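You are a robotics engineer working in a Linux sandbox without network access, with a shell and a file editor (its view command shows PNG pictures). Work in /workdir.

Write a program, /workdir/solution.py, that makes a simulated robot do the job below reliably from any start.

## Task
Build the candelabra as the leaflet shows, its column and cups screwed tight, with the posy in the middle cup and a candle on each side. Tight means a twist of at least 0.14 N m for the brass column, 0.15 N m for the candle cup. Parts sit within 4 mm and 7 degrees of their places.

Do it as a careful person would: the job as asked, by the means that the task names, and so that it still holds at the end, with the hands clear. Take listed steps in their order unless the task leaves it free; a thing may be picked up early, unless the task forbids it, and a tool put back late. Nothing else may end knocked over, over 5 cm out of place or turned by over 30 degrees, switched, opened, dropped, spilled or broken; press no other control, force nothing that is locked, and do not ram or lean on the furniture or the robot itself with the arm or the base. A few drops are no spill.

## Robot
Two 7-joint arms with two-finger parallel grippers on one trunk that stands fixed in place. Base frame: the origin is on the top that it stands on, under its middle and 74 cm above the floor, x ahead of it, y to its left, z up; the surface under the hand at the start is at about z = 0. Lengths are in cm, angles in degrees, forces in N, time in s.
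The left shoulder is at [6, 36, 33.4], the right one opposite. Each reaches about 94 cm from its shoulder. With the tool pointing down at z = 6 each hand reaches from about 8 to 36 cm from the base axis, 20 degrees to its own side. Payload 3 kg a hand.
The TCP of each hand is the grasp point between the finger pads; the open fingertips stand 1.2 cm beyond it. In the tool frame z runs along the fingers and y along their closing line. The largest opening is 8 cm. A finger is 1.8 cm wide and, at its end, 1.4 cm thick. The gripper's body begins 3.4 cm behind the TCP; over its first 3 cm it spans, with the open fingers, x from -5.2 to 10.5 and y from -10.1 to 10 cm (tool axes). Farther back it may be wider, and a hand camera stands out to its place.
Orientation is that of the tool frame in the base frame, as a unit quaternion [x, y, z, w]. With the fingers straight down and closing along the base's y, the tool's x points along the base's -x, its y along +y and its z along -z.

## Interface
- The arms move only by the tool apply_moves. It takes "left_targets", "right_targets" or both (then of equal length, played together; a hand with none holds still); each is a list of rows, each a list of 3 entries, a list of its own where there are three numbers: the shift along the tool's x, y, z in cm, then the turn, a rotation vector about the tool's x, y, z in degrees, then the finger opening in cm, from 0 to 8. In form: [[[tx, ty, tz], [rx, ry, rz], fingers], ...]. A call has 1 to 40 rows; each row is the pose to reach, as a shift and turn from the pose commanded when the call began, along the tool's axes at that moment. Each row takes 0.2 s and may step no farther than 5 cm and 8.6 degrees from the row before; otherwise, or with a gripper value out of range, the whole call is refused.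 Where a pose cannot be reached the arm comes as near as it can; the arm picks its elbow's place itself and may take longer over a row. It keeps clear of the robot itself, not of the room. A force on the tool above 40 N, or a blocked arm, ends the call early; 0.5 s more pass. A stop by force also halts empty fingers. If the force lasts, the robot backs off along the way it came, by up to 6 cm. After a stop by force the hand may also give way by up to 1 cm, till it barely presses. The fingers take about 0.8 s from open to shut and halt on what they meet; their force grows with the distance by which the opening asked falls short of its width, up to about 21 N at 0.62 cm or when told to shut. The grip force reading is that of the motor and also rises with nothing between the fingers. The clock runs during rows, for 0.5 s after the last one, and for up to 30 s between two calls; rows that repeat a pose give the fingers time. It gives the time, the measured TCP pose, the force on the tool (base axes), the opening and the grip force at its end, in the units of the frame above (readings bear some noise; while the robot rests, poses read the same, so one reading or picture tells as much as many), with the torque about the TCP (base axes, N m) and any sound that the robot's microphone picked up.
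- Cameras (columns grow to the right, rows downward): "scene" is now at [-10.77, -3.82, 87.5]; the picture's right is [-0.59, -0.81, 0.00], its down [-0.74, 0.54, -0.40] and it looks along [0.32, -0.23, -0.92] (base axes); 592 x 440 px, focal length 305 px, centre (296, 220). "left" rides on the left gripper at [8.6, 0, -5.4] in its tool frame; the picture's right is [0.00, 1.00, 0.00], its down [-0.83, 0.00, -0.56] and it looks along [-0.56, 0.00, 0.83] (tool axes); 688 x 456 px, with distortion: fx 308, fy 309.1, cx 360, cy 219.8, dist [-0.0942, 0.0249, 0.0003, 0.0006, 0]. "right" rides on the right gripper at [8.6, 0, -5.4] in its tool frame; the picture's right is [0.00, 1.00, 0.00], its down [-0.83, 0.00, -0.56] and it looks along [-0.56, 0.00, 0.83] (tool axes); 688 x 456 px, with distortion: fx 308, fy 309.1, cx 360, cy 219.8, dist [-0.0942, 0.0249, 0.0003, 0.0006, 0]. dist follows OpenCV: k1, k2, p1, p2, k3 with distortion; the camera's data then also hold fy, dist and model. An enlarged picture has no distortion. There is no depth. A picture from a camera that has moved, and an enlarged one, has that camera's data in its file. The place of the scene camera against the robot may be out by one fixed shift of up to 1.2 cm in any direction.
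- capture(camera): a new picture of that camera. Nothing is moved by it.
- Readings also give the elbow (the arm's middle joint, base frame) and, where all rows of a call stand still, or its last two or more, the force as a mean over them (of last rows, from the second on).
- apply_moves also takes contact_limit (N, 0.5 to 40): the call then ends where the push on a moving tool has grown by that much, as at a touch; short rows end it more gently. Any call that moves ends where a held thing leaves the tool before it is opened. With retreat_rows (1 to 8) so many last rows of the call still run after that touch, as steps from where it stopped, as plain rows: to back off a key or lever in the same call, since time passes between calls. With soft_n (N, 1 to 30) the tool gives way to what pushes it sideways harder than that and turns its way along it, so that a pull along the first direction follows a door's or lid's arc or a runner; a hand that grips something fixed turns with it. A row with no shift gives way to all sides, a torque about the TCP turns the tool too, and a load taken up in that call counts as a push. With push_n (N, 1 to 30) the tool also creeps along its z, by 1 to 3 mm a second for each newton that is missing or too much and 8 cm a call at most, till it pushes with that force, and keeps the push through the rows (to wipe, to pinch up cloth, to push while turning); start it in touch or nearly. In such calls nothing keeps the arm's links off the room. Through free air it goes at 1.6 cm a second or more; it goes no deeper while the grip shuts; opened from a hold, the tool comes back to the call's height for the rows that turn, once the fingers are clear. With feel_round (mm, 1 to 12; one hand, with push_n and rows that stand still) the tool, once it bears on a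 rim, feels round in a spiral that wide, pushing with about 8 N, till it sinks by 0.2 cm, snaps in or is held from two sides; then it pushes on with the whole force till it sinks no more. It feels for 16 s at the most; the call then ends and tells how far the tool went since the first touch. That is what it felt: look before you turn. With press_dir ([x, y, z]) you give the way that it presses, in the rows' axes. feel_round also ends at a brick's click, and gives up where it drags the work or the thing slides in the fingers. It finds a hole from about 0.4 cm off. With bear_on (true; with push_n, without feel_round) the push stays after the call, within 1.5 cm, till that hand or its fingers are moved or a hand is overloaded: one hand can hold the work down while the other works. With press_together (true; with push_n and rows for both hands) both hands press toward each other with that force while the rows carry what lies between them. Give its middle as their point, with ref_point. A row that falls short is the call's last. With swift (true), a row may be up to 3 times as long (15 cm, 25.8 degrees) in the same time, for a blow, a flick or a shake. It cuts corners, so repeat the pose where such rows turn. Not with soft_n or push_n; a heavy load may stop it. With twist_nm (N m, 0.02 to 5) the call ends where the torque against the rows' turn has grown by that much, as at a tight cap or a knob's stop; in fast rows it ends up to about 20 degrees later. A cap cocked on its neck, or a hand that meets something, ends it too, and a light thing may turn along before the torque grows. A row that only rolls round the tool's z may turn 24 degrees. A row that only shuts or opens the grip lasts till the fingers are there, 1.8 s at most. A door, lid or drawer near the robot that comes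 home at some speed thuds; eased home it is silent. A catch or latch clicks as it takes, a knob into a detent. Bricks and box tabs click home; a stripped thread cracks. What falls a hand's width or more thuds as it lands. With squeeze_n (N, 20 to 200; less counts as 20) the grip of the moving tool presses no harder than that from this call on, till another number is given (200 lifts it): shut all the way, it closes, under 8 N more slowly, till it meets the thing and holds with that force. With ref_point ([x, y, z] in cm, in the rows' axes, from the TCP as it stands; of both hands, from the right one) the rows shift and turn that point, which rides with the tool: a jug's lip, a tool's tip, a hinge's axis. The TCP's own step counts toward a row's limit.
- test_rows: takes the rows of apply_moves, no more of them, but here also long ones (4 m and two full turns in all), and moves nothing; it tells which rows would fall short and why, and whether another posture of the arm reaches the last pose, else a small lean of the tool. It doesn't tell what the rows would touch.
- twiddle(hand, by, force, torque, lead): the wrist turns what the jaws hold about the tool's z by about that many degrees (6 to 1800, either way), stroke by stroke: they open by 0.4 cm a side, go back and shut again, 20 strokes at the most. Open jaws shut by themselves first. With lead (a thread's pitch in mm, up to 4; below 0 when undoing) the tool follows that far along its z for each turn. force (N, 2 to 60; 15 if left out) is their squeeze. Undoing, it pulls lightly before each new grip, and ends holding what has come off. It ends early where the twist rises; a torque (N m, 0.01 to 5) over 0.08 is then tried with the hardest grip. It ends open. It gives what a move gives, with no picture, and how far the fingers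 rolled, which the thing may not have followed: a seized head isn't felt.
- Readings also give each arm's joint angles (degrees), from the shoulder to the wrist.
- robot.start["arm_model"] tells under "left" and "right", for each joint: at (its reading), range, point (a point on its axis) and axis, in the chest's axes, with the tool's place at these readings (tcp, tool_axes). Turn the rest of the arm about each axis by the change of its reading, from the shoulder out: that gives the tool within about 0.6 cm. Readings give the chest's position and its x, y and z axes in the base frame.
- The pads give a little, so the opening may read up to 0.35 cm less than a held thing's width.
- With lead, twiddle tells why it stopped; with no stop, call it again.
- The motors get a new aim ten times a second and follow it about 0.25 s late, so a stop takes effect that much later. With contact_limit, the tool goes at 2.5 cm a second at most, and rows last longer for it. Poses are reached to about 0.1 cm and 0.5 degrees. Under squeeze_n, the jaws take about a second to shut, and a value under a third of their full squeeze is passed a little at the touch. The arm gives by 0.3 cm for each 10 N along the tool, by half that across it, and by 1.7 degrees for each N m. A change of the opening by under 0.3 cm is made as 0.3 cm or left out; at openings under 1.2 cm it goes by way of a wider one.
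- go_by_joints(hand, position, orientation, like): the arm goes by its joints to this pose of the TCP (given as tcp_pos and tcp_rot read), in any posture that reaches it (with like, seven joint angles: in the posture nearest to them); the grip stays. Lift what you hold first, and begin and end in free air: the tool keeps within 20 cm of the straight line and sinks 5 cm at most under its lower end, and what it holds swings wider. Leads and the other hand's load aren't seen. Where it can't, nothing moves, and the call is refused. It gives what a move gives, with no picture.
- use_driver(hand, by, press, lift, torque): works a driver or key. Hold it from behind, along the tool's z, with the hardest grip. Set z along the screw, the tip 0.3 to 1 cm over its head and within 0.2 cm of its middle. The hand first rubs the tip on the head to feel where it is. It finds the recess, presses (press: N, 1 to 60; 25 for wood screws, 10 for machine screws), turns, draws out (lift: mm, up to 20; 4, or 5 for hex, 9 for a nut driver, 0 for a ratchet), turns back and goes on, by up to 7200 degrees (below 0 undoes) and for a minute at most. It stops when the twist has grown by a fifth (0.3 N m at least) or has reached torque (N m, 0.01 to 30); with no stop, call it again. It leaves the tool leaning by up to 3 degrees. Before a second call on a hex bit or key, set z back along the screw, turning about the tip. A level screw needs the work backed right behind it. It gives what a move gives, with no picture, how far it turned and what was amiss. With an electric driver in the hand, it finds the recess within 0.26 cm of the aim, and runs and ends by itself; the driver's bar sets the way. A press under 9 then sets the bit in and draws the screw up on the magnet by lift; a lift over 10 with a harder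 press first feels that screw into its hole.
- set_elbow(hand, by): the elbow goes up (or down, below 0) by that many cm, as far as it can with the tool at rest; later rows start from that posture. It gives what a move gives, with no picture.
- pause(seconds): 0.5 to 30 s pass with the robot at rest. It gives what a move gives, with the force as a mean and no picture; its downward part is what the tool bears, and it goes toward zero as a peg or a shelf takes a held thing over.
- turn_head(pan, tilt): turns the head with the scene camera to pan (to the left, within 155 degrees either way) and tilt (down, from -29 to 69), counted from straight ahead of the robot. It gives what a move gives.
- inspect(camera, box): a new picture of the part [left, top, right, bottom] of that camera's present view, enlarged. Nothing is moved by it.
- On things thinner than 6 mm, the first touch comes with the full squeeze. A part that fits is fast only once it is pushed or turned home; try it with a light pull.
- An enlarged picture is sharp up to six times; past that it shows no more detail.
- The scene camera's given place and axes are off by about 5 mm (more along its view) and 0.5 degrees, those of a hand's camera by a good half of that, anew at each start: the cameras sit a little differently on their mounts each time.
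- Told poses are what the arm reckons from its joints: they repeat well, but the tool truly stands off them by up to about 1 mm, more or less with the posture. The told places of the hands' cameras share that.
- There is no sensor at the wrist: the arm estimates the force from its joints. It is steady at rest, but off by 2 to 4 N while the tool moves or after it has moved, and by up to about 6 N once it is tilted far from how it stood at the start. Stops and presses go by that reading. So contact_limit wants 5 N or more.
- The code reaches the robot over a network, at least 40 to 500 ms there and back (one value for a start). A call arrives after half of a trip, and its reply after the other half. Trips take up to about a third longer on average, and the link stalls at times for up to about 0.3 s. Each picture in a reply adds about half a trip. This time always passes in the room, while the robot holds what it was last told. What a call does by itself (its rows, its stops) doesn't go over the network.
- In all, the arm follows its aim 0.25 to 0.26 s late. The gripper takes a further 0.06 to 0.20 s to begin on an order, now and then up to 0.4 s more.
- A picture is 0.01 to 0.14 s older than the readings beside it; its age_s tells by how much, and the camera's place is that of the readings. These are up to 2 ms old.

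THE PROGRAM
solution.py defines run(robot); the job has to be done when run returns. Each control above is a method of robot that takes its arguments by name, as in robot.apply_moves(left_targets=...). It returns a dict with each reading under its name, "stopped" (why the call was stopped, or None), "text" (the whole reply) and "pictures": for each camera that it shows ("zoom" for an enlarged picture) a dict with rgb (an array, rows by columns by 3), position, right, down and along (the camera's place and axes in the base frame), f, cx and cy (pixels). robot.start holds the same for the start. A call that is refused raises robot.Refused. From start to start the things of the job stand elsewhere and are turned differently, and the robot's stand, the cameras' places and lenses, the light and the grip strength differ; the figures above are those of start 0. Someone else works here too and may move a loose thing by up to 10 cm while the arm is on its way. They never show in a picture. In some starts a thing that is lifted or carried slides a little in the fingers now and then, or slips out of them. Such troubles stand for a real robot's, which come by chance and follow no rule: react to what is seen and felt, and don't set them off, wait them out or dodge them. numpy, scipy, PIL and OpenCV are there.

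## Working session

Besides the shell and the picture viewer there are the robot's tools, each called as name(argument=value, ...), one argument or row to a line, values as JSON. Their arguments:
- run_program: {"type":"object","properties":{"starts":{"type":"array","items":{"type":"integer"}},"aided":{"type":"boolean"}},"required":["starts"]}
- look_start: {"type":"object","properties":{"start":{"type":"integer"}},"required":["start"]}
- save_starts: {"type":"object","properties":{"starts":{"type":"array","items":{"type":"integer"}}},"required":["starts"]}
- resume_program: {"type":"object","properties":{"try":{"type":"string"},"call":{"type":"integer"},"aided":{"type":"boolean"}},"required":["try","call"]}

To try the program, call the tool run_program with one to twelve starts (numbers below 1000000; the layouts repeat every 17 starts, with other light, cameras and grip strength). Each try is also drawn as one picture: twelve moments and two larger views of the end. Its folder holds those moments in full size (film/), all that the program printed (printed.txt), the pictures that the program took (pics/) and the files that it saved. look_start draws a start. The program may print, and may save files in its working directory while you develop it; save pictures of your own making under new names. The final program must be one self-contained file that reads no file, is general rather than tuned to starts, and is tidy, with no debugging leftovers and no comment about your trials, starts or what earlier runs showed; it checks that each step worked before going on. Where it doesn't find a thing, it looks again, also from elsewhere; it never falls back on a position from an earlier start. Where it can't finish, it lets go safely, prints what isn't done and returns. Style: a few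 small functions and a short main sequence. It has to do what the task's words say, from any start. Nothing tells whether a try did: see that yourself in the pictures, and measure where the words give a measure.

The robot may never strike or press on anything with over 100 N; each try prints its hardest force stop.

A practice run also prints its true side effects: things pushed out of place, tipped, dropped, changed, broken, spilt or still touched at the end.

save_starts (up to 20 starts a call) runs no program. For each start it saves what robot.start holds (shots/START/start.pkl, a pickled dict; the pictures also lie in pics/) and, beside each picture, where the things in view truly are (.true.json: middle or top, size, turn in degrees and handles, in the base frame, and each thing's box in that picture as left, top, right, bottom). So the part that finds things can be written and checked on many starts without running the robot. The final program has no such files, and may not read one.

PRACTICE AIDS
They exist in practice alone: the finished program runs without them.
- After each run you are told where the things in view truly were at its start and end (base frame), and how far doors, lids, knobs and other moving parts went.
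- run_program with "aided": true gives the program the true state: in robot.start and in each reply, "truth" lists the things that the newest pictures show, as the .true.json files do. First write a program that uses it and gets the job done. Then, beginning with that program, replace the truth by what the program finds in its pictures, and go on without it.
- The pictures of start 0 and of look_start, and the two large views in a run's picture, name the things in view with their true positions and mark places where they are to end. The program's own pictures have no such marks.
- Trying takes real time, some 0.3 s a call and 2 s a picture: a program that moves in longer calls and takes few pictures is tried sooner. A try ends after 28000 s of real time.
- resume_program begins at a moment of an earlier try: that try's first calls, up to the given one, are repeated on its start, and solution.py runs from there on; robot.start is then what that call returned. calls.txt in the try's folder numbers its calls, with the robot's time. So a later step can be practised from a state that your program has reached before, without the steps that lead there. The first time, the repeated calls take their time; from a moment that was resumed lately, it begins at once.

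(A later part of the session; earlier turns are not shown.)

```bash
cd /workdir && cat src/a_geom.py src/b_shapes.py src/d_see.py
```

```text
"""Build the candelabra: column, branch, drip dishes, cups, posy and candles. Lengths in cm."""
import functools
import itertools
import math
from dataclasses import dataclass, replace

import cv2
import numpy as np
from scipy import ndimage
from scipy.spatial import cKDTree
from scipy.spatial.transform import Rotation

UP = np.array([0.0, 0.0, 1.0])
RANDOM = np.random.default_rng(0)


def trace(*words):  # DEV
    print(*words)  # DEV


class Failed(Exception):
    """A step did not work."""


class Refusal(Failed):
    """The robot did not take a call."""


# ---------------------------------------------------------------- geometry

def norm(v):
    return np.linalg.norm(v, axis=-1)


def unit(v):
    return np.asarray(v, float) / np.maximum(norm(v), 1e-9)[..., None]


def shift(x=0.0, y=0.0, z=0.0):
    """Translation as a 4 x 4 matrix; arrays give an array of them."""
    T = np.tile(np.eye(4), np.shape(x + y + z) + (1, 1))
    T[..., 0, 3], T[..., 1, 3], T[..., 2, 3] = x, y, z
    return T


def turn(axis, degrees):
    """Rotation about x, y or z as a 4 x 4 matrix; an array of angles gives an array of them."""
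    a = np.radians(degrees)
    i, j = {'x': (1, 2), 'y': (2, 0), 'z': (0, 1)}[axis]
    T = np.tile(np.eye(4), np.shape(a) + (1, 1))
    T[..., i, i] = T[..., j, j] = np.cos(a)
    T[..., j, i], T[..., i, j] = np.sin(a), -np.sin(a)
    return T


def nudge(x):
    """The pose for a shift x[:3] and a rotation vector x[3:6] in degrees."""
    T = shift(*x[:3])
    T[:3, :3] = Rotation.from_rotvec(x[3:6], degrees=True).as_matrix()
    return T


def between(A, B):
    """The six numbers that nudge pose A into pose B."""
    D = np.linalg.inv(A) @ B
    return np.r_[D[:3, 3], Rotation.from_matrix(D[:3, :3]).as_rotvec(degrees=True)]


def about(pose, degrees):
    """A turn about the upright line through the pose's origin."""
    return shift(*pose[:3, 3]) @ turn('z', degrees) @ shift(*-pose[:3, 3])


def carry(T, points):
    return points @ np.swapaxes(T[..., :3, :3], -1, -2) + T[..., None, :3, 3]


def angle(a, b):
    return math.degrees(math.acos(np.clip(unit(a) @ unit(b), -1, 1)))


def bearing(v):
    return math.degrees(math.atan2(v[1], v[0]))


def pointing(origin, z):
    """A pose at origin whose z axis is z, reached by the shortest turn."""
    axis = np.cross(UP, z) if angle(UP, z) < 179 else [1, 0, 0]
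    return nudge(np.r_[origin, unit(axis) * angle(UP, z)])


def tool_down(heading, lean=0.0):
    """Fingers down, camera toward the heading; a positive lean raises the camera side."""
    return turn('z', heading) @ turn('x', 180) @ turn('y', lean)


inv = np.linalg.inv


# ---------------------------------------------------------------- the parts' shapes (z up from the underside)

def circle(radius, z, n=40):
    a = np.arange(n) * 2 * np.pi / n
    return np.column_stack([radius * np.cos(a), radius * np.sin(a), np.full(n, z)])


def lathe(profile, x=0.0):
    """Convex pieces of a turned body, from (radius, z) pairs."""
    return [np.vstack([circle(*a), circle(*b)]) + (x, 0, 0) for a, b in zip(profile, profile[1:]) if a[1] != b[1]]


def tube(path, radius):
    """Convex pieces of a bent rod, from (x, z) pairs."""
    ends = np.insert(np.array(path, float), 1, 0, axis=1)
    return [carry(pointing(a, b - a), lathe([(radius, -0.08), (radius, norm(b - a) + 0.08)])[0])
            for a, b in zip(ends, ends[1:])]


def block(length, width, height):
    """The one convex piece of a block."""
    corners = np.array([(-1, -1), (1, -1), (1, 1), (-1, 1)]) * [length / 2, width / 2]
    loop = np.vstack([np.linspace(a, b, 48, endpoint=False) for a, b in zip(corners, np.roll(corners, -1, 0))])
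    return [np.vstack([np.insert(loop, 2, z, axis=1) for z in (0, height)])]


def thinned(points, cell):
    return points[np.unique(np.round(points / cell), axis=0, return_index=True)[1]]


def filled(pieces):
    """Points that fill convex pieces, those on the surface first."""
    loops = [a + (b - a) * t for piece in pieces for a, b in [np.split(piece, 2)]
             for t in np.linspace(0, 1, 2 + int(norm(b[0] - a[0]) / 0.4))]
    inner = [loop.mean(0) + (loop - loop.mean(0)) * t for loop in loops
             for t in np.arange(0, 1, 0.4 / norm(loop - loop.mean(0)).max())]
    return thinned(np.vstack(loops + inner), 0.35)


@dataclass(eq=False)
class Shape:
    name: str
    colour: str
    pieces: list  # convex point sets
    rings: list  # sharp circular edges: (x, radius, z, the way that their face looks along z)
    rests: list  # how it may be found: (tilt, height of what it rests on)
    lying: float = None  # its tilt when it is laid down
    round: bool = True
    blooms: list = ()  # pieces that only take up room

    def __post_init__(self):
        self.body, self.cloud = filled(self.pieces), filled([*self.pieces, *self.blooms])
        self.height = self.cloud[:, 2].max()

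    def rested(self, tilt, level=0.0):
        """Its pose at rest, with its middle over the origin."""
        pose = turn('x', tilt) @ shift(z=-self.height / 2)
        return shift(z=level - carry(pose, self.cloud)[:, 2].min()) @ pose


@dataclass(eq=False)
class Thing:
    shape: Shape
    pose: np.ndarray
    close: bool = False  # whether it was seen from close by

    @property
    def cloud(self):
        return carry(self.pose, self.shape.cloud)

    @property
    def middle(self):
        return (self.pose @ shift(z=self.shape.height / 2))[:3, 3]

    @property
    def tilt(self):
        return angle(self.pose[:3, 2], UP)

    @property
    def pieces(self):
        return [carry(self.pose, piece) for piece in [*self.shape.pieces, *self.shape.blooms]]


ARM_X, SEAT_Z, PEG, BOSS_Z, CUP_FLOOR = 8.8, 6.1, 2.1, 2.6, 1.0
BEND = [(0.8, 4.1), (3.1, 4.45), (6.25, 2.9), (8.1, 3.1), (8.7, 3.7), (ARM_X, 5.1)]
SEAT = [(0.55, 5.1), (1.2, 5.87), (1.2, SEAT_Z), (0.3, SEAT_Z), (0.3, 6.93), (0.2, 7.05)]
HUB = [(0.6, 0), (0.8, 0.2), (0.8, PEG), (1.25, PEG), (1.25, 2.6), (0.9, 2.9), (0.9, 5.5)] + SEAT[1:]
STUDS = (0.0, -ARM_X, ARM_X)

BOSS = Shape('boss', 'brass', lathe([(1.5, 2.0), (1.5, BOSS_Z), (0.4, BOSS_Z), (0.4, 3.3), (0.3, 3.4)]),
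             [(0, 1.5, BOSS_Z, 1), (0, 0.3, 3.4, 1)], [])
FOOT = Shape('foot', 'brass', lathe([(5.6, 0), (5.6, 0.72), (5.52, 0.82), (1.5, 2.0)]) + BOSS.pieces,
             [(0, 5.56, 0.8, 1)] + BOSS.rings, [(0, 0)])
COLUMN = Shape('column', 'brass', lathe([(1.5, 0), (1.5, 0.5), (1.05, 1.0), (0.95, 1.4), (1.2, 2.8), (0.95, 4.2),
                                         (1.3, 4.8), (1.3, 7.0)]),
               [(0, 1.3, 7.0, 1), (0, 0.95, 7.0, 1), (0, 1.5, 0, -1)], [(92, 0), (0, 0), (180, 0), (92, 0.8)], 92)
BRANCH = Shape('branch', 'brass', lathe(HUB) + lathe(SEAT, -ARM_X) + lathe(SEAT, ARM_X) + tube(BEND, 0.42)
               + tube([(-x, z) for x, z in BEND], 0.42),
               [(x, r, z, 1) for x in STUDS for r, z in ((1.2, SEAT_Z), (0.2, 7.05))],
               [(0, 0), (0, 0.9), (92, 0)], 92, round=False)
DISH = Shape('dish', 'brass', lathe([(1.2, 0), (2.6, 0.45), (2.6, 1.1)]),
             [(0, 2.6, 1.1, 1), (0, 2.44, 1.1, 1), (0, 0.36, 0.25, 1), (0, 1.2, 0, -1), (0, 0.36, 0, -1)],
             [(0, 1.6), (0, 0), (0, 0.8), (0, 3), (180, 0), (180, 0.8)], 80)
CUP = Shape('cup', 'brass', lathe([(1.1, 0), (1.1, 0.5), (1.45, 1.1), (1.45, 3.4)]),
            [(0, 1.45, 3.4, 1), (0, 1.2, 3.4, 1), (0, 1.1, 0, -1)], [(0, 0), (0, 0.8), (90, 0), (90, 0.8), (180, 0)], 90)
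CANDLE = Shape('candle', 'wax', lathe([(0.9, 0), (1.05, 0.2), (1.05, 11.2), (0.3, 12.6)]), [],
               [(0, 0.8), (0, 0), (90, 0), (90, 0.8)], 90)
BLOOMS = Shape('blooms', 'flower', lathe([(1.0, 5.0), (1.4, 6.0), (2.3, 6.3), (2.45, 7.6), (1.0, 9.4)]), [], [])
POSY = Shape('posy', 'flower', lathe([(0.85, 0), (1.05, 0.25), (1.05, 5.0)]), [], [(78, 0), (0, 0), (0, 0.8)], 78,
             blooms=BLOOMS.pieces)
SCONCE = Shape('cup', 'brass', CUP.pieces + [piece - (0, 0, 0.25) for piece in DISH.pieces], CUP.rings[:2], [])
SEAT_TOP = Shape('seat', 'brass', lathe(SEAT), [(0, 1.2, SEAT_Z, 1), (0, 0.2, 7.05, 1)], [])
STUD = Shape('stud', 'brass', lathe([(0.3, 0.3), (0.3, 0.83), (0.2, 0.95)]), [(0, 0.2, 0.95, 1)], [])  # over a dish
STANDS = [Shape(name, 'wood', block(*size), [], [(0, 0)], round=False) for name, size in (
    ('board', (12.4, 19.6, 0.8)), ('candle block', (6, 19, 3)), ('branch holder', (12, 5.6, 3)))]
KIT = [FOOT, BRANCH, DISH, DISH, DISH, COLUMN, CUP, CUP, CUP, CANDLE, CANDLE, POSY]


# ---------------------------------------------------------------- pictures

def ramp(v, low, high):
    return np.clip((v - low) / (high - low), 0, 1)


class Picture:
    """A picture with its camera's pose and lens; covered marks what the robot itself hides."""

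    def __init__(self, data, pose, cast=(0.0, 0.0)):
        self.pose, self.rgb = pose, np.asarray(data['rgb'], np.float32)
        self.focal = np.array([data['f'], data.get('fy', data['f'])])
        self.middle = np.array([data['cx'], data['cy']])
        self.dist = np.array(data.get('dist', np.zeros(5)), float)
        self.size = np.array(self.rgb.shape[1::-1])
        self.covered = np.zeros(self.rgb.shape[:2], np.uint8)
        log = np.log(cv2.GaussianBlur(self.rgb, (0, 0), 0.6) + 6)
        self.red, self.yellow = log[..., 0] - log[..., 1] - cast[0], log[..., 1] - log[..., 2] - cast[1]

    def likeness(self, colour):
        """From 0 to 1: how much each pixel has the colour."""
        a, b = self.red, self.yellow
        if colour == 'brass':
            return ramp(b - 1.5 * a, 0.08, 0.25) * ramp(a, -0.06, 0.02)
        if colour == 'tape':
            return ramp(-a, 0.08, 0.16) * ramp(b, 0.1, 0.3)
        if colour == 'wax':
            return ramp(a - 0.5 * b, 0.2, 0.32) * ramp(b - 0.4 * a, -0.05, 0.08)
        if colour == 'wood':
            bare = ramp(a + b, 0.3, 0.45) * ramp(-abs(b - 1.5 * a + 0.02), -0.15, -0.09)
            return np.minimum(bare + 0.7 * self.likeness('brass') + 0.7 * self.likeness('wax'), 1)
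        if colour == 'flower':
            others = self.likeness('table') + self.likeness('wood') + self.likeness('brass') + self.likeness('wax')
            return cv2.morphologyEx(1 - np.minimum(others, 1), cv2.MORPH_OPEN, np.ones((3, 3)))
        return ramp(-a - b, 0.1, 0.18) * ramp(-a, -0.08, 0)

    def depth(self, points):
        return (points - self.pose[:3, 3]) @ self.pose[:3, 2]

    def project(self, points):
        p = (points - self.pose[:3, 3]) @ self.pose[:3, :3]
        xy = p[..., :2] / np.maximum(p[..., 2:], 0.5)
        r = np.minimum((xy * xy).sum(-1, keepdims=True), 3.0)
        k1, k2, p1, p2 = self.dist[:4]
        xy = xy * (1 + k1 * r + k2 * r * r + 2 * (xy @ [p2, p1])[..., None].clip(-0.01, 0.01)) + r * [p2, p1]
        return xy * self.focal + self.middle

    def ray(self, pixels):
        K = np.array([[self.focal[0], 0, self.middle[0]], [0, self.focal[1], self.middle[1]], [0, 0, 1]])
        xy = cv2.undistortPoints(np.array(pixels, float).reshape(-1, 1, 2), K, self.dist)[:, 0]
        return np.column_stack([xy, np.ones(len(xy))]) @ self.pose[:3, :3].T

    def on_level(self, pixels, z):
        rays = self.ray(pixels)
        return self.pose[:3, 3] + rays * ((z - self.pose[2, 3]) / np.minimum(rays[:, 2], -0.02))[:, None]

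    def shows(self, pixels, border=2):
        inside = ((pixels >= border) & (pixels < self.size - border - 1)).all(-1)
        return inside & (lookup(self.covered, pixels) == 0)

    def paint(self, pieces, mask=None):
        mask = np.zeros_like(self.covered) if mask is None else mask
        for piece in pieces:
            hull = cv2.convexHull(np.round(self.project(piece).clip(-2e4, 2e4) * 16).astype(np.int32))
            cv2.fillConvexPoly(mask, hull, 1, shift=4)
        return mask


def lookup(image, pixels):
    u = np.round(pixels).astype(int)
    return image[u[..., 1].clip(0, image.shape[0] - 1), u[..., 0].clip(0, image.shape[1] - 1)]


def sample(image, pixels):
    u = pixels.astype(np.float32)
    return cv2.remap(image, u[..., 0], u[..., 1], cv2.INTER_LINEAR, borderMode=cv2.BORDER_REPLICATE)


def edges_of(shape, pose, picture):
    """Points of the shape's outline and of its facing rings, with their normals in the picture."""
    pieces = [carry(pose, piece) for piece in shape.pieces]
    mask = picture.paint(pieces)
    step = min(0.15, np.ptp(shape.body[:, 0]) / 20) * picture.focal[0] / picture.depth(pose[:3, 3]) + 1
    points, normals = [], []

    def walk(loop):
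        d = np.diff(picture.project(loop), axis=0)
        length = np.r_[0, np.cumsum(norm(d) + 1e-6)]
        s = np.arange(step / 2, length[-1], step)
        k = np.searchsorted(length, s) - 1
        t = ((s - length[k]) / (length[k + 1] - length[k]))[:, None]
        return loop[k] * (1 - t) + loop[k + 1] * t, unit(d[k, ::-1] * [1, -1])

    for piece in pieces:
        hull = cv2.convexHull(picture.project(piece).astype(np.float32), returnPoints=False)[:, 0]
        p, n = walk(piece[np.append(hull, hull[0])])
        outside = lookup(mask, picture.project(p) + 2.5 * n) == 0
        points.append(p[outside])
        normals.append(n[outside])
    eye = carry(inv(pose), picture.pose[None, :3, 3])[0]
    for x, radius, z, facing in shape.rings:
        if unit(eye - (x, 0, z))[2] * facing > 0.2:
            loop = carry(pose, circle(radius, z) + (x, 0, 0))
            p, n = walk(np.vstack([loop, loop[:1]]))
            points.append(p)
            normals.append(n)
    points, normals = np.vstack(points), np.vstack(normals)
    u, blooms = picture.project(points), picture.paint([carry(pose, piece * [1.2, 1.2, 1]) for piece in shape.blooms])
    seen = picture.shows(u, 4) & (lookup(blooms, u) == 0)
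    return points[seen], normals[seen]


def edge_strength(picture, pixels, normals, offsets):
    """How sharply the colour changes across each edge point, at the offsets (pixels) along its normal."""
    lines = pixels[:, None] + offsets[..., None] * normals[:, None]
    along = normals[:, None, ::-1] * [1, -1]
    across = 0.8 * normals[:, None]
    change = sum(sample(picture.rgb, lines + t * along + across) - sample(picture.rgb, lines + t * along - across)
                 for t in (-1.5, 0, 1.5)) / 3
    return norm(change) / (sample(picture.rgb, lines).mean(-1) + 40)


def align(views, spread, reach):
    """The change of some parameters that lays model edges on picture edges, and the share of them that fit.

    views: (picture, pixels, normals, pixels per cm, d(offset along the normal) / d(parameter)).
    spread: how far each parameter may be out. reach: how far (cm) the edges are searched.
    """
    t = np.linspace(-reach, reach, 81)
    strength = np.vstack([edge_strength(picture, u, n, scale[:, None] * t) for picture, u, n, scale, _ in views])
    J = np.vstack([slope / scale[:, None] for _, _, _, scale, slope in views]) * spread
    pixel = 1 / np.concatenate([view[3] for view in views])
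    rows, worth = np.arange(len(J)), strength / (strength + 0.15)
    worth = worth - worth.mean(1, keepdims=True)
    x, random = np.zeros(len(spread)), np.random.default_rng(0)
    for width in (1.0, 0.5, 0.25, 0.12):
        smooth = ndimage.gaussian_filter1d(worth, 2.5 * width, axis=1)
        tries = np.vstack([x, x + width * random.uniform(-2, 2, (500, len(x)))])
        score = smooth[rows, np.round((tries @ J.T / reach + 1) * 40).astype(int).clip(0, 80)].mean(1)
        x = tries[np.argmax(score - 0.002 * (tries ** 2).sum(1))]
    for width in (3.0, 2.0, 1.5):
        gate = width * np.maximum(pixel, 0.015)
        k = np.argmax(strength * np.exp(-0.5 * ((t - (J @ x)[:, None]) / gate[:, None]) ** 2), axis=1).clip(3, 77)
        for _ in range(2):
            k = k + np.argmax(strength[rows[:, None], k[:, None] + [-1, 0, 1]], axis=1) - 1
        a, b, c = strength[rows[:, None], k[:, None] + [-1, 0, 1]].T
        found = t[k] + (t[1] - t[0]) * (0.5 * (a - c) / np.minimum(a - 2 * b + c, -1e-6)).clip(-1, 1)
        for _ in range(3):
            weight = ramp(b, 0.04, 0.25) / (1 + (2 * (found - J @ x) / gate) ** 2) ** 2 / (2 * gate) ** 2
            x = np.linalg.solve((J.T * weight) @ J + np.eye(len(x)), (J.T * weight) @ found)
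    return x * spread, np.mean((abs(found - J @ x) < gate) & (b > 0.08))


def linearise(picture, points, normals, moved, count):
    """One entry of align's views; moved(x) gives the points after the parameters changed by x."""
    u = picture.project(points)
    slope = [((picture.project(moved(0.01 * e)) - u) * normals).sum(1) / 0.01 for e in np.eye(count)]
    return picture, u, normals, picture.focal[0] / picture.depth(points), np.column_stack(slope)


def refine(shape, pose, pictures, spread, axes=np.eye(4), reach=0.9):
    """Fit the shape's pose to the pictures' edges. spread: likely error along and about the given axes."""
    quality = 0.0
    for share in (1.0, 0.4):
        views = []
        for picture in pictures:
            points, normals = edges_of(shape, pose, picture)
            if len(points) > 15:
                views.append(linearise(picture, points, normals, lambda x: carry(jog(shape, pose, axes, x), points), 6))
        if not views:
            return pose, 0.0
        x, quality = align(views, share * np.array(spread, float), share * reach)
        pose = jog(shape, pose, axes, x) @ pose
    return pose, quality


def jog(shape, pose, axes, x):
    """The motion for a nudge along and about the given axes, laid through the shape's middle."""
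    pivot = axes.copy()
    pivot[:3, 3] = (pose @ shift(z=shape.body[:, 2].mean()))[:3, 3]
    return pivot @ nudge(x) @ inv(pivot)


def search(shape, pose, pictures, spread, axes=np.eye(4)):
    """Like refine, but while the fit is poor it is tried again from round about, and from where the best one lies."""
    best = refine(shape, pose, pictures, spread, axes)
    for wide in np.tile([(4, 4, 1, 0, 0, 0), (4, 4, 3, 2, 3, 3), (0.7, 0.7, 0.3, 0, 0, 0)], (12, 1)):
        if best[1] < 0.8:
            start = pose if wide[0] > 1 else shift(*(Thing(shape, best[0]).middle - Thing(shape, pose).middle)[:2]) @ pose
            fit = refine(shape, jog(shape, start, axes, RANDOM.uniform(-wide, wide) * spread) @ start, pictures, spread, axes)
            best = fit if fit[1] > best[1] + 0.04 else best
    return best


MOUNT = shift(8.6, 0, -5.4) @ turn('y', -34.2) @ turn('z', 90)


def finger_pieces(gap):
    """Convex pieces, in the tool frame, that cover the fingers."""
    def slab(z, x, inner, outer, s):
        return [(a, s * (gap / 2 + y), z) for a in (-x, x) for y in (inner, outer)]
    return [np.array(slab(*a, s) + slab(*b, s)) for s in (-1, 1) for a, b in (
        ((1.3, 0.98, -0.1, 1.5), (-0.7, 0.98, -0.1, 1.6)), ((-0.5, 1.0, 0.7, 1.7), (-3.6, 1.2, 0.5, 2.8)))]


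def pad_edges(gap):
    """Lines in the tool frame where the dark finger pads end: (point, direction along the line)."""
    t = np.linspace(0, 1, 14)[:, None]
    lines = [((0.88, 0.93, -0.5), (0.88, 0.93, 0.8)), ((-0.7, 0.81, -0.59), (0.7, 0.81, -0.59)),
             ((0.88, 0.15, 0.95), (0.88, 0.8, 0.95)), ((-0.88, 0.15, -0.59), (-0.88, 0.7, -0.59))]
    ends = np.array([(np.array(line) + (0, gap / 2, 0)) * (1, s, 1) for line in lines for s in (-1, 1)])
    return np.vstack([a + t * (b - a) for a, b in ends]), np.repeat(ends[:, 1] - ends[:, 0], len(t), axis=0)


def fit_mount(mount, pictures, gap):
    """The mount, near the given one, that lays the pads' edges on those in the pictures, and the share that fit."""
    points, directions = pad_edges(gap)
    for reach in (0.3, 0.15, 0.08):
        views = []
        for picture in pictures:
            picture.pose = mount
            u = picture.project(points)
            seen = picture.shows(u)
            normals = unit((picture.project(points + 0.01 * directions) - u)[:, ::-1] * [1, -1])
            views.append(linearise(picture, points[seen], normals[seen],
                                   lambda x: carry(mount @ inv(nudge(x)) @ inv(mount), points[seen]), 6))
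        x, quality = align(views, np.array([reach / 3] * 3 + [0.25] * 3), reach)
        mount = mount @ nudge(x)
    return mount, quality


def true_mount(pictures, gap):
    """Where a hand camera really sits in the tool frame, from its pictures of the dark pads on the light fingers."""
    dark = np.array([(x, s * (gap / 2 + y), z) for s in (-1, 1) for y in (0.15, 0.7)
                     for x, z in ((0.88, 0.7), (0.88, 0.1), (0.6, -0.59), (-0.5, -0.59))])
    light = np.array([(x, s * (gap / 2 + y), z) for s in (-1, 1) for x, y, z in (
        (0.88, 1.15, 0.7), (0.88, 1.15, 0.1), (0.88, 1.15, -0.5), (0.5, 1.0, -0.8), (-0.5, 1.0, -0.8))])
    steps = np.array(list(itertools.product(*[np.arange(-r, r, 0.06) for r in (0.9, 0.9, 1.4)])))
    first = pictures[0]
    first.pose = MOUNT
    grey, moves = np.log(first.rgb.mean(2) + 10), steps[:, None] @ MOUNT[:3, :3].T
    score = sum(sign * lookup(grey, first.project(p - moves)).mean(1) for sign, p in ((1, light), (-1, dark)))
    rough = MOUNT @ shift(*steps[np.argmax(score - 0.01 * norm(steps))])
    fits = [fit_mount(rough @ shift(*RANDOM.normal(0, [0.05, 0.03, 0.2])), pictures, gap) for _ in range(24)]
    trace('mounts', np.round([quality for _, quality in fits], 2))
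    best = max(quality for _, quality in fits)
    return MOUNT @ nudge(np.median([between(MOUNT, mount) for mount, quality in fits if quality > best - 0.04], axis=0))
```

```bash
cd /workdir && cat src/c_arm.py src/e_move.py src/g_look.py
```

```text
# ---------------------------------------------------------------- the arms' model

def hand_balls(gap):
    """Balls (x, y, z, radius) in the tool frame that fill the gripper."""
    fingers = [(x, s * (gap / 2 + y), z, r) for s in (-1, 1) for x, y, z, r in (
        (-0.3, 0.7, 0.4, 0.7), (0.3, 0.7, 0.4, 0.7), (-0.3, 0.7, -0.4, 0.7), (0.3, 0.7, -0.4, 0.7),
        (0, 1.5, -1.6, 1.0), (0, 1.8, -2.9, 1.2))]
    fingers += [(x, s * (gap / 2 + y), 0.9, 0.15) for s in (-1, 1) for x in (-0.75, 0.75) for y in (0.15, 1.1)]
    palm = [(0, y, -5.7, 2.3) for y in np.linspace(-8.2, 8.2, 9)]
    back = [(0, y, -8.3, 2.7) for y in np.linspace(-7.6, 7.6, 5)]
    fittings = [(8.9, y, -6.6, 2.2) for y in (-0.7, 0.7)] + [(5.5, 0, -8.2, 1.5)]
    fittings += [(-4.1, y, z, 1.6) for y in (-1, 1) for z in (-5.4, -7.7)]
    wrist = [(0, 0, z, 5.0) for z in (-14.5, -19.5, -24.5)]
    return np.array(fingers + palm + back + fittings + wrist, float)


PALM = [20, 24, 28, 29, 33, 34, 35, 41, 42, 43]  # the outermost of those balls behind the fingers


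class Chain:
    """Forward and closed-form inverse kinematics of one arm, with the sizes that the robot tells."""

    RADII = np.array([6.7, 6.7, 6.7, 6.7, 6.5, 6.5, 6.0, 6.0, 5.8, 5.2, 4.2, 4.2, 5.0, 5.3])
    SHOULDER, ELBOW, FOREARM, BEYOND = slice(0, 4), slice(6, 8), slice(9, None), slice(6, None)

    def __init__(self, start, name):
        model = start['arm_model'][name]
        p = np.array(model['point'])
        self.shoulder = p[1] @ np.array(start['chest axes']) + start['chest position']
        self.side = np.sign(self.shoulder[1])  # the arms are mirror images
        self.sign = np.array([np.sign(model['axis'][0][2]), 1] * 4)[:7]
        self.low, self.high = np.sort(np.array(model['range']) * self.sign[:, None], axis=1).T
        crank = norm(p[3] - p[2])
        self.upper = np.array([crank, 0, norm(p[2] - p[1])])
        self.fore = np.array([-crank, 0, math.sqrt(norm(p[4] - p[3]) ** 2 - crank ** 2)])
        x, y, z = (model['tcp'] - p[5]) @ np.array(model['tool_axes']).T
        self.tip = shift(-math.hypot(x, y), 0, z)

    def frames(self, q):
        """Poses of the upper arm, the forearm (at the wrist) and the tool."""
        q = np.moveaxis(q, -1, 0)
        upper = shift(*self.shoulder) @ turn('z', q[0]) @ turn('y', q[1]) @ turn('z', q[2])
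        fore = upper @ shift(*self.upper) @ turn('y', q[3]) @ shift(*self.fore) @ turn('z', q[4])
        return upper, fore, fore @ turn('y', q[5]) @ self.tip @ turn('z', q[6])

    def balls(self, q):
        """Middles of the balls (RADII) that fill the links from the shoulder to the wrist."""
        swung, (upper, fore, _) = shift(*self.shoulder) @ turn('z', q[..., 0]), self.frames(q)
        links = [(swung, [(0, 8, -1.5), (0, -7.6, 0.5), (0, 4.6, -6.2)]), (swung @ turn('y', q[..., 1]), [(0, 4.7, 4.7)]),
                 (upper, [(0, 0, 14), (0, 0, 24), self.upper + (0, 5, 0), self.upper - (0, 5, 0)]),
                 (fore, [(0, 0, -32), (0, 0, -24), (0, -5.5, -16), (0, -8, -8), (0, -7.5, 0), (0, 0, 0)])]
        return np.concatenate([carry(pose, np.array(balls) * [1, self.side, 1]) for pose, balls in links], axis=-2)

    def solve(self, poses, step=5.0):
        """All postures for the poses, over a sweep of the last joint: (index of the pose, joints)."""
        sweep = np.arange(self.low[6] + 4, self.high[6] - 3, step)
        index, q7 = np.repeat(np.arange(len(poses)), len(sweep)), np.tile(sweep, len(poses))
        wrist = poses[index] @ turn('z', -q7) @ inv(self.tip)
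        reach, y6 = wrist[:, :3, 3] - self.shoulder, wrist[:, :3, 1]
        a, b, u = norm(self.upper), norm(self.fore), unit(reach)
        bend = (norm(reach) ** 2 - a * a - b * b) / (2 * a * b)
        q4 = np.degrees(np.arccos(bend.clip(-1, 1))) + bearing(self.upper[[2, 0]]) - bearing(self.fore[[2, 0]])
        v = self.upper + turn('y', q4)[:, :3, :3] @ self.fore
        droop = np.degrees(np.arctan2(v[:, 0], v[:, 2]))
        along = (u * y6).sum(1)
        side = y6 - along[:, None] * u
        c = -along / np.tan(np.radians(q4 - droop)) / np.maximum(norm(side), 1e-9)
        k = np.flatnonzero((abs(bend) < 1) & (abs(c) < 1))
        k, way = np.tile(k, 2), np.repeat([1, -1], len(k))
        e = c[k, None] * unit(side[k]) + (way * np.sqrt(1 - c[k] ** 2))[:, None] * np.cross(u[k], unit(side[k]))
        R = np.stack([e, np.cross(u[k], e), u[k]], -1) @ turn('y', -droop[k])[:, :3, :3]
        W = np.swapaxes(R @ turn('y', q4[k])[:, :3, :3], 1, 2) @ wrist[k, :3, :3]
        q = np.degrees([np.arctan2(R[:, 1, 2], R[:, 0, 2]), np.arccos(R[:, 2, 2].clip(-1, 1)),
                        np.arctan2(R[:, 2, 1], -R[:, 2, 0]), np.radians(q4[k]), np.arctan2(-W[:, 0, 1], W[:, 1, 1]),
                        np.arctan2(-W[:, 2, 0], W[:, 2, 2]), np.radians(q7[k])]).T
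        flipped = q * [1, -1, 1, 1, 1, 1, 1] - np.sign(q) * [180, 0, 180, 0, 0, 0, 0]
        q, index = np.vstack([q, flipped]), np.tile(index[k], 2)
        good = self.slack(q).min(1) > 1.5
        return index[good], q[good]

    def slack(self, q):
        return np.minimum(q - self.low, self.high - q)

    def follow(self, q, poses):
        """The joints that reach the poses from postures q by the least motion, and how far they miss."""
        for _ in range(7):
            tools = self.frames(q[:, None] + np.vstack([np.zeros(7), 0.1 * np.eye(7)]))[2]
            rows = (tools[..., :3, :] * [20, 20, 20, 1]).reshape(len(q), 8, 12)
            miss = (poses[:, :3] * [20, 20, 20, 1]).reshape(-1, 12) - rows[:, 0]
            J = (rows[:, 1:] - rows[:, :1]) / 0.1
            damping = 1e-4 + 0.3 * np.exp(-self.slack(q) / 1.5)
            normal = J @ np.swapaxes(J, 1, 2) + damping[..., None] * np.eye(7)
            q = q + np.linalg.solve(normal, J @ miss[..., None])[..., 0].clip(-15, 15)
            q = q.clip(self.low + 0.5, self.high - 0.5)
        return q, norm(miss)


# ---------------------------------------------------------------- the robot

class Rig:
    """The robot with its latest readings."""

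    def __init__(self, robot):
        self.robot, self.now = robot, dict(robot.start)
        self.arms = [Arm(self, 'left'), Arm(self, 'right')]

    def call(self, control, **arguments):
        try:
            reply = getattr(self.robot, control)(**arguments)
        except self.robot.Refused as refusal:
            raise Refusal(f'{control} was refused: {refusal}')
        self.now.update(reply)
        log_call(control, arguments, reply)  # DEV
        return reply


class Arm:
    """One arm: its readings, its camera and its simple moves. Poses are 4 x 4, in the base frame."""

    def __init__(self, rig, name):
        self.rig, self.name, self.chain = rig, name, Chain(rig.robot.start, name)
        self.side = self.chain.side
        self.aim, self.opening, self.strayed = self.measured, 8.0, False
        self.load = None  # the Thing in the fingers, posed in the tool frame
        self.trails = []  # the routes that had to be searched for
        self.lens, self.mount, self.cast = rig.robot.start['pictures'][name], MOUNT, (0.0, 0.0)

    @property
    def other(self):
        return next(arm for arm in self.rig.arms if arm is not self)

    def reading(self, what):
        return np.array(self.rig.now[f'{self.name}_{what}'], float)

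    @property
    def measured(self):
        turned = Rotation.from_quat(self.reading('tcp_rot')).as_rotvec(degrees=True)
        return nudge(np.r_[self.reading('tcp_pos'), turned])

    @property
    def pose(self):
        """The aim where the tool has reached it, as that is free of the readings' noise."""
        lag = between(self.aim, self.measured)
        return self.aim if norm(lag[:3]) < 0.15 and norm(lag[3:]) < 0.5 else self.measured

    @property
    def joints(self):
        return self.reading('joint angles') * self.chain.sign

    @property
    def gap(self):
        return float(self.reading('finger_gap'))

    def is_at(self, pose, within):
        lag = between(self.measured, pose)
        return norm(lag[:3]) < within and norm(lag[3:]) < 6

    def rows(self, steps):
        return {f'{self.name}_targets': [[list(map(float, x[:3])), list(map(float, x[3:])), self.opening] for x in steps]}

    def play(self, steps, **options):
        """Play rows given as six-number nudges from the present aim; gives the reason of a stop, or None."""
        stop = self.rig.call('apply_moves', **self.rows(steps), **options)['stopped']
        lag = between(self.measured, self.aim @ nudge(steps[-1]))
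        astray = bool(stop) or 'push_n' in options or norm(lag[:3]) > 1.0 or norm(lag[3:]) > 4
        freed = self.strayed and norm(steps[-1][:3]) > 1.5
        self.aim = self.measured if astray or freed else self.aim @ nudge(steps[-1])
        self.strayed = astray or self.strayed and not freed
        return self.still_holding(stop)

    def still_holding(self, stop):
        if self.load and stop and 'left the tool' in stop:
            raise Failed(f'the {self.load.shape.name} slipped from the fingers')
        return stop

    def steps_to(self, pose, pace=3.0):
        x = between(self.aim, pose)
        count = min(40, 1 + int(max(norm(x[:3]) / pace, norm(x[3:]) / 8.0)))
        return [x * (i + 1) / count for i in range(count)]

    def line(self, pose, pace=3.0, **options):
        """Go straight to the pose, at pace cm a row."""
        return self.play(self.steps_to(pose, pace), **options)

    def through(self, poses, **options):
        """Go through a dense row of poses."""
        steps = np.array([between(self.aim, pose) for pose in poses])
        moves = np.diff(steps, axis=0, prepend=0)
        stride = max(1, int(1 / max(norm(moves[:, :3]).max() / 3, norm(moves[:, 3:]).max() / 7, 0.05)))
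        return self.play(steps[::-stride][::-1], **options)

    def grip(self, opening, **options):
        self.opening = min(float(opening), 8.0)
        return self.play([np.zeros(6)], **options)

    def swing(self, q):
        """Go by the joints to the posture q."""
        pose = self.chain.frames(q)[2]
        stop = self.rig.call('go_by_joints', hand=self.name, position=pose[:3, 3].tolist(),
                             orientation=Rotation.from_matrix(pose[:3, :3]).as_quat().tolist(),
                             like=(q * self.chain.sign).tolist())['stopped']
        self.aim, self.strayed = self.measured if stop else pose, bool(stop)
        return self.still_holding(stop)

    def view(self, data, pose, load):
        """The camera's picture with the tool at the pose; the fingers and the load cover their parts of it."""
        picture = Picture(data, pose @ self.mount, self.cast)
        if load:
            picture.covered = cv2.dilate(picture.paint([carry(pose, piece) for piece in load.pieces]), np.ones((15, 15)))
        picture.paint([carry(pose, piece) for piece in finger_pieces(self.gap)], picture.covered)
        return picture

    def picture(self, points=None, past_load=True):
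        """A picture of the hand camera, enlarged round the points if there are any."""
        if points is None:
            data = self.rig.call('capture', camera=self.name)['pictures'][self.name]
        else:
            box = frame_for(Picture(self.lens, self.pose @ self.mount), points)
            data = self.rig.call('inspect', camera=self.name, box=box)['pictures']['zoom']
        return self.view(data, self.pose, past_load and self.load)

    def calibrate(self):
        """Find the camera's true mount and its colour cast from the open, grey fingers."""
        pads = [carry(self.pose, piece) for piece in finger_pieces(self.gap)[::2]]
        pictures = [self.picture()] + [self.picture(np.vstack([pad + 0.5, pad - 0.5])) for pad in pads]
        for picture in pictures:
            picture.covered[:] = 0
        self.mount = true_mount(pictures, self.gap)
        trace(self.name, 'mount', between(MOUNT, self.mount).round(2))
        grey = np.vstack([np.linspace((0.9, s * 5.25, -0.8), (0.9, s * 5.9, -3), 20) for s in (-1, 1)])
        self.cast = [np.median(lookup(tint, pictures[0].project(grey))) for tint in (pictures[0].red, pictures[0].yellow)]


def frame_for(view, points):
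    """The box, of the picture's own proportions, that holds the points with a margin."""
    u = view.project(np.asarray(points, float)).clip(0, view.size)
    share = np.clip((1.12 * np.ptp(u, axis=0) / view.size).max(), 1 / 6, 1)
    size = np.round(share * view.size)
    corner = np.round((u.min(0) + u.max(0) - size) / 2).clip(0, view.size - size)
    return [int(v) for v in np.r_[corner, corner + size]]


# ---------------------------------------------------------------- finding things

def lattice(*axes):
    return np.stack(np.meshgrid(*axes, indexing='ij'), -1).reshape(-1, len(axes))


HEADINGS = np.arange(0, 360, 15.0)
FIXTURES = np.vstack([filled(MAST_FOOT), lattice([68.0], np.arange(-90, 90, 2), np.arange(20, 90, 2)),
                      lattice(np.arange(-30, 70, 2), [-88.0, 88.0], np.arange(0, 90, 2))])
UNSEEN = np.vstack([lattice(np.arange(-20, 70, 2), np.arange(-90, 90, 2), [28.0]), FIXTURES])
LOOKOUTS = [(56, 18, 20), (33, 4, 0), (14, 15, 0), (37, 36, 0), (18, 60, 0)]  # x, y, tilt toward the robot


def hide_robot(picture, rig, arm):
    """Mark the pixels in which the arms and the mast may show."""
    own = np.column_stack([arm.chain.balls(arm.joints), Chain.RADII])
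    balls = np.vstack([MAST + (-0.5, 0, 0, 0.6), own, arm_balls(arm.other, arm.other.joints)[:len(own)]]
                      + [base_balls(a) - (0, 0, 0, 1.5) for a in rig.arms])
    rows, columns = picture.covered.shape
    rays = unit(picture.ray(lattice(np.arange(0, rows, 4), np.arange(0, columns, 4))[:, ::-1] + 1.5))
    middles = balls[:, :3] - picture.pose[:3, 3]
    along = rays @ middles.T
    hit = ((along > balls[:, 3]) & ((middles ** 2).sum(1) - along ** 2 < balls[:, 3] ** 2)).any(1)
    picture.paint([piece for piece in MAST_FOOT if picture.depth(piece).min() > 1], picture.covered)
    picture.covered |= np.kron(hit.reshape(-(-rows // 4), -1), np.ones((4, 4), np.uint8))[:rows, :columns]


def rest(arm, obstacles, spot=np.zeros(2)):
    q = rest_posture(arm, spot)
    if norm(arm_balls(arm, q) - arm_balls(arm, arm.joints)).max() > 6:
        go(arm, q, obstacles)


def overview(rig, height):
    """Pictures straight down on the whole work top from both hands."""
    pictures = []
    for arm in rig.arms:
        rest(arm.other, UNSEEN)
        for x, y, tilt in LOOKOUTS:
            poses = shift(x, arm.side * y, height) @ turn('y', tilt) @ tool_down(HEADINGS, 30) @ shift(*-MOUNT[:3, 3])
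            plans = Space(arm, UNSEEN, margin=1.0).plans(poses[:, None], 1.5 * abs(np.sin(np.radians(HEADINGS))))
            if plans:
                go(arm, plans[0].joints[0], UNSEEN)
                pictures.append(arm.picture())
                hide_robot(pictures[-1], rig, arm)
    dump_survey(pictures)  # DEV
    return pictures
```

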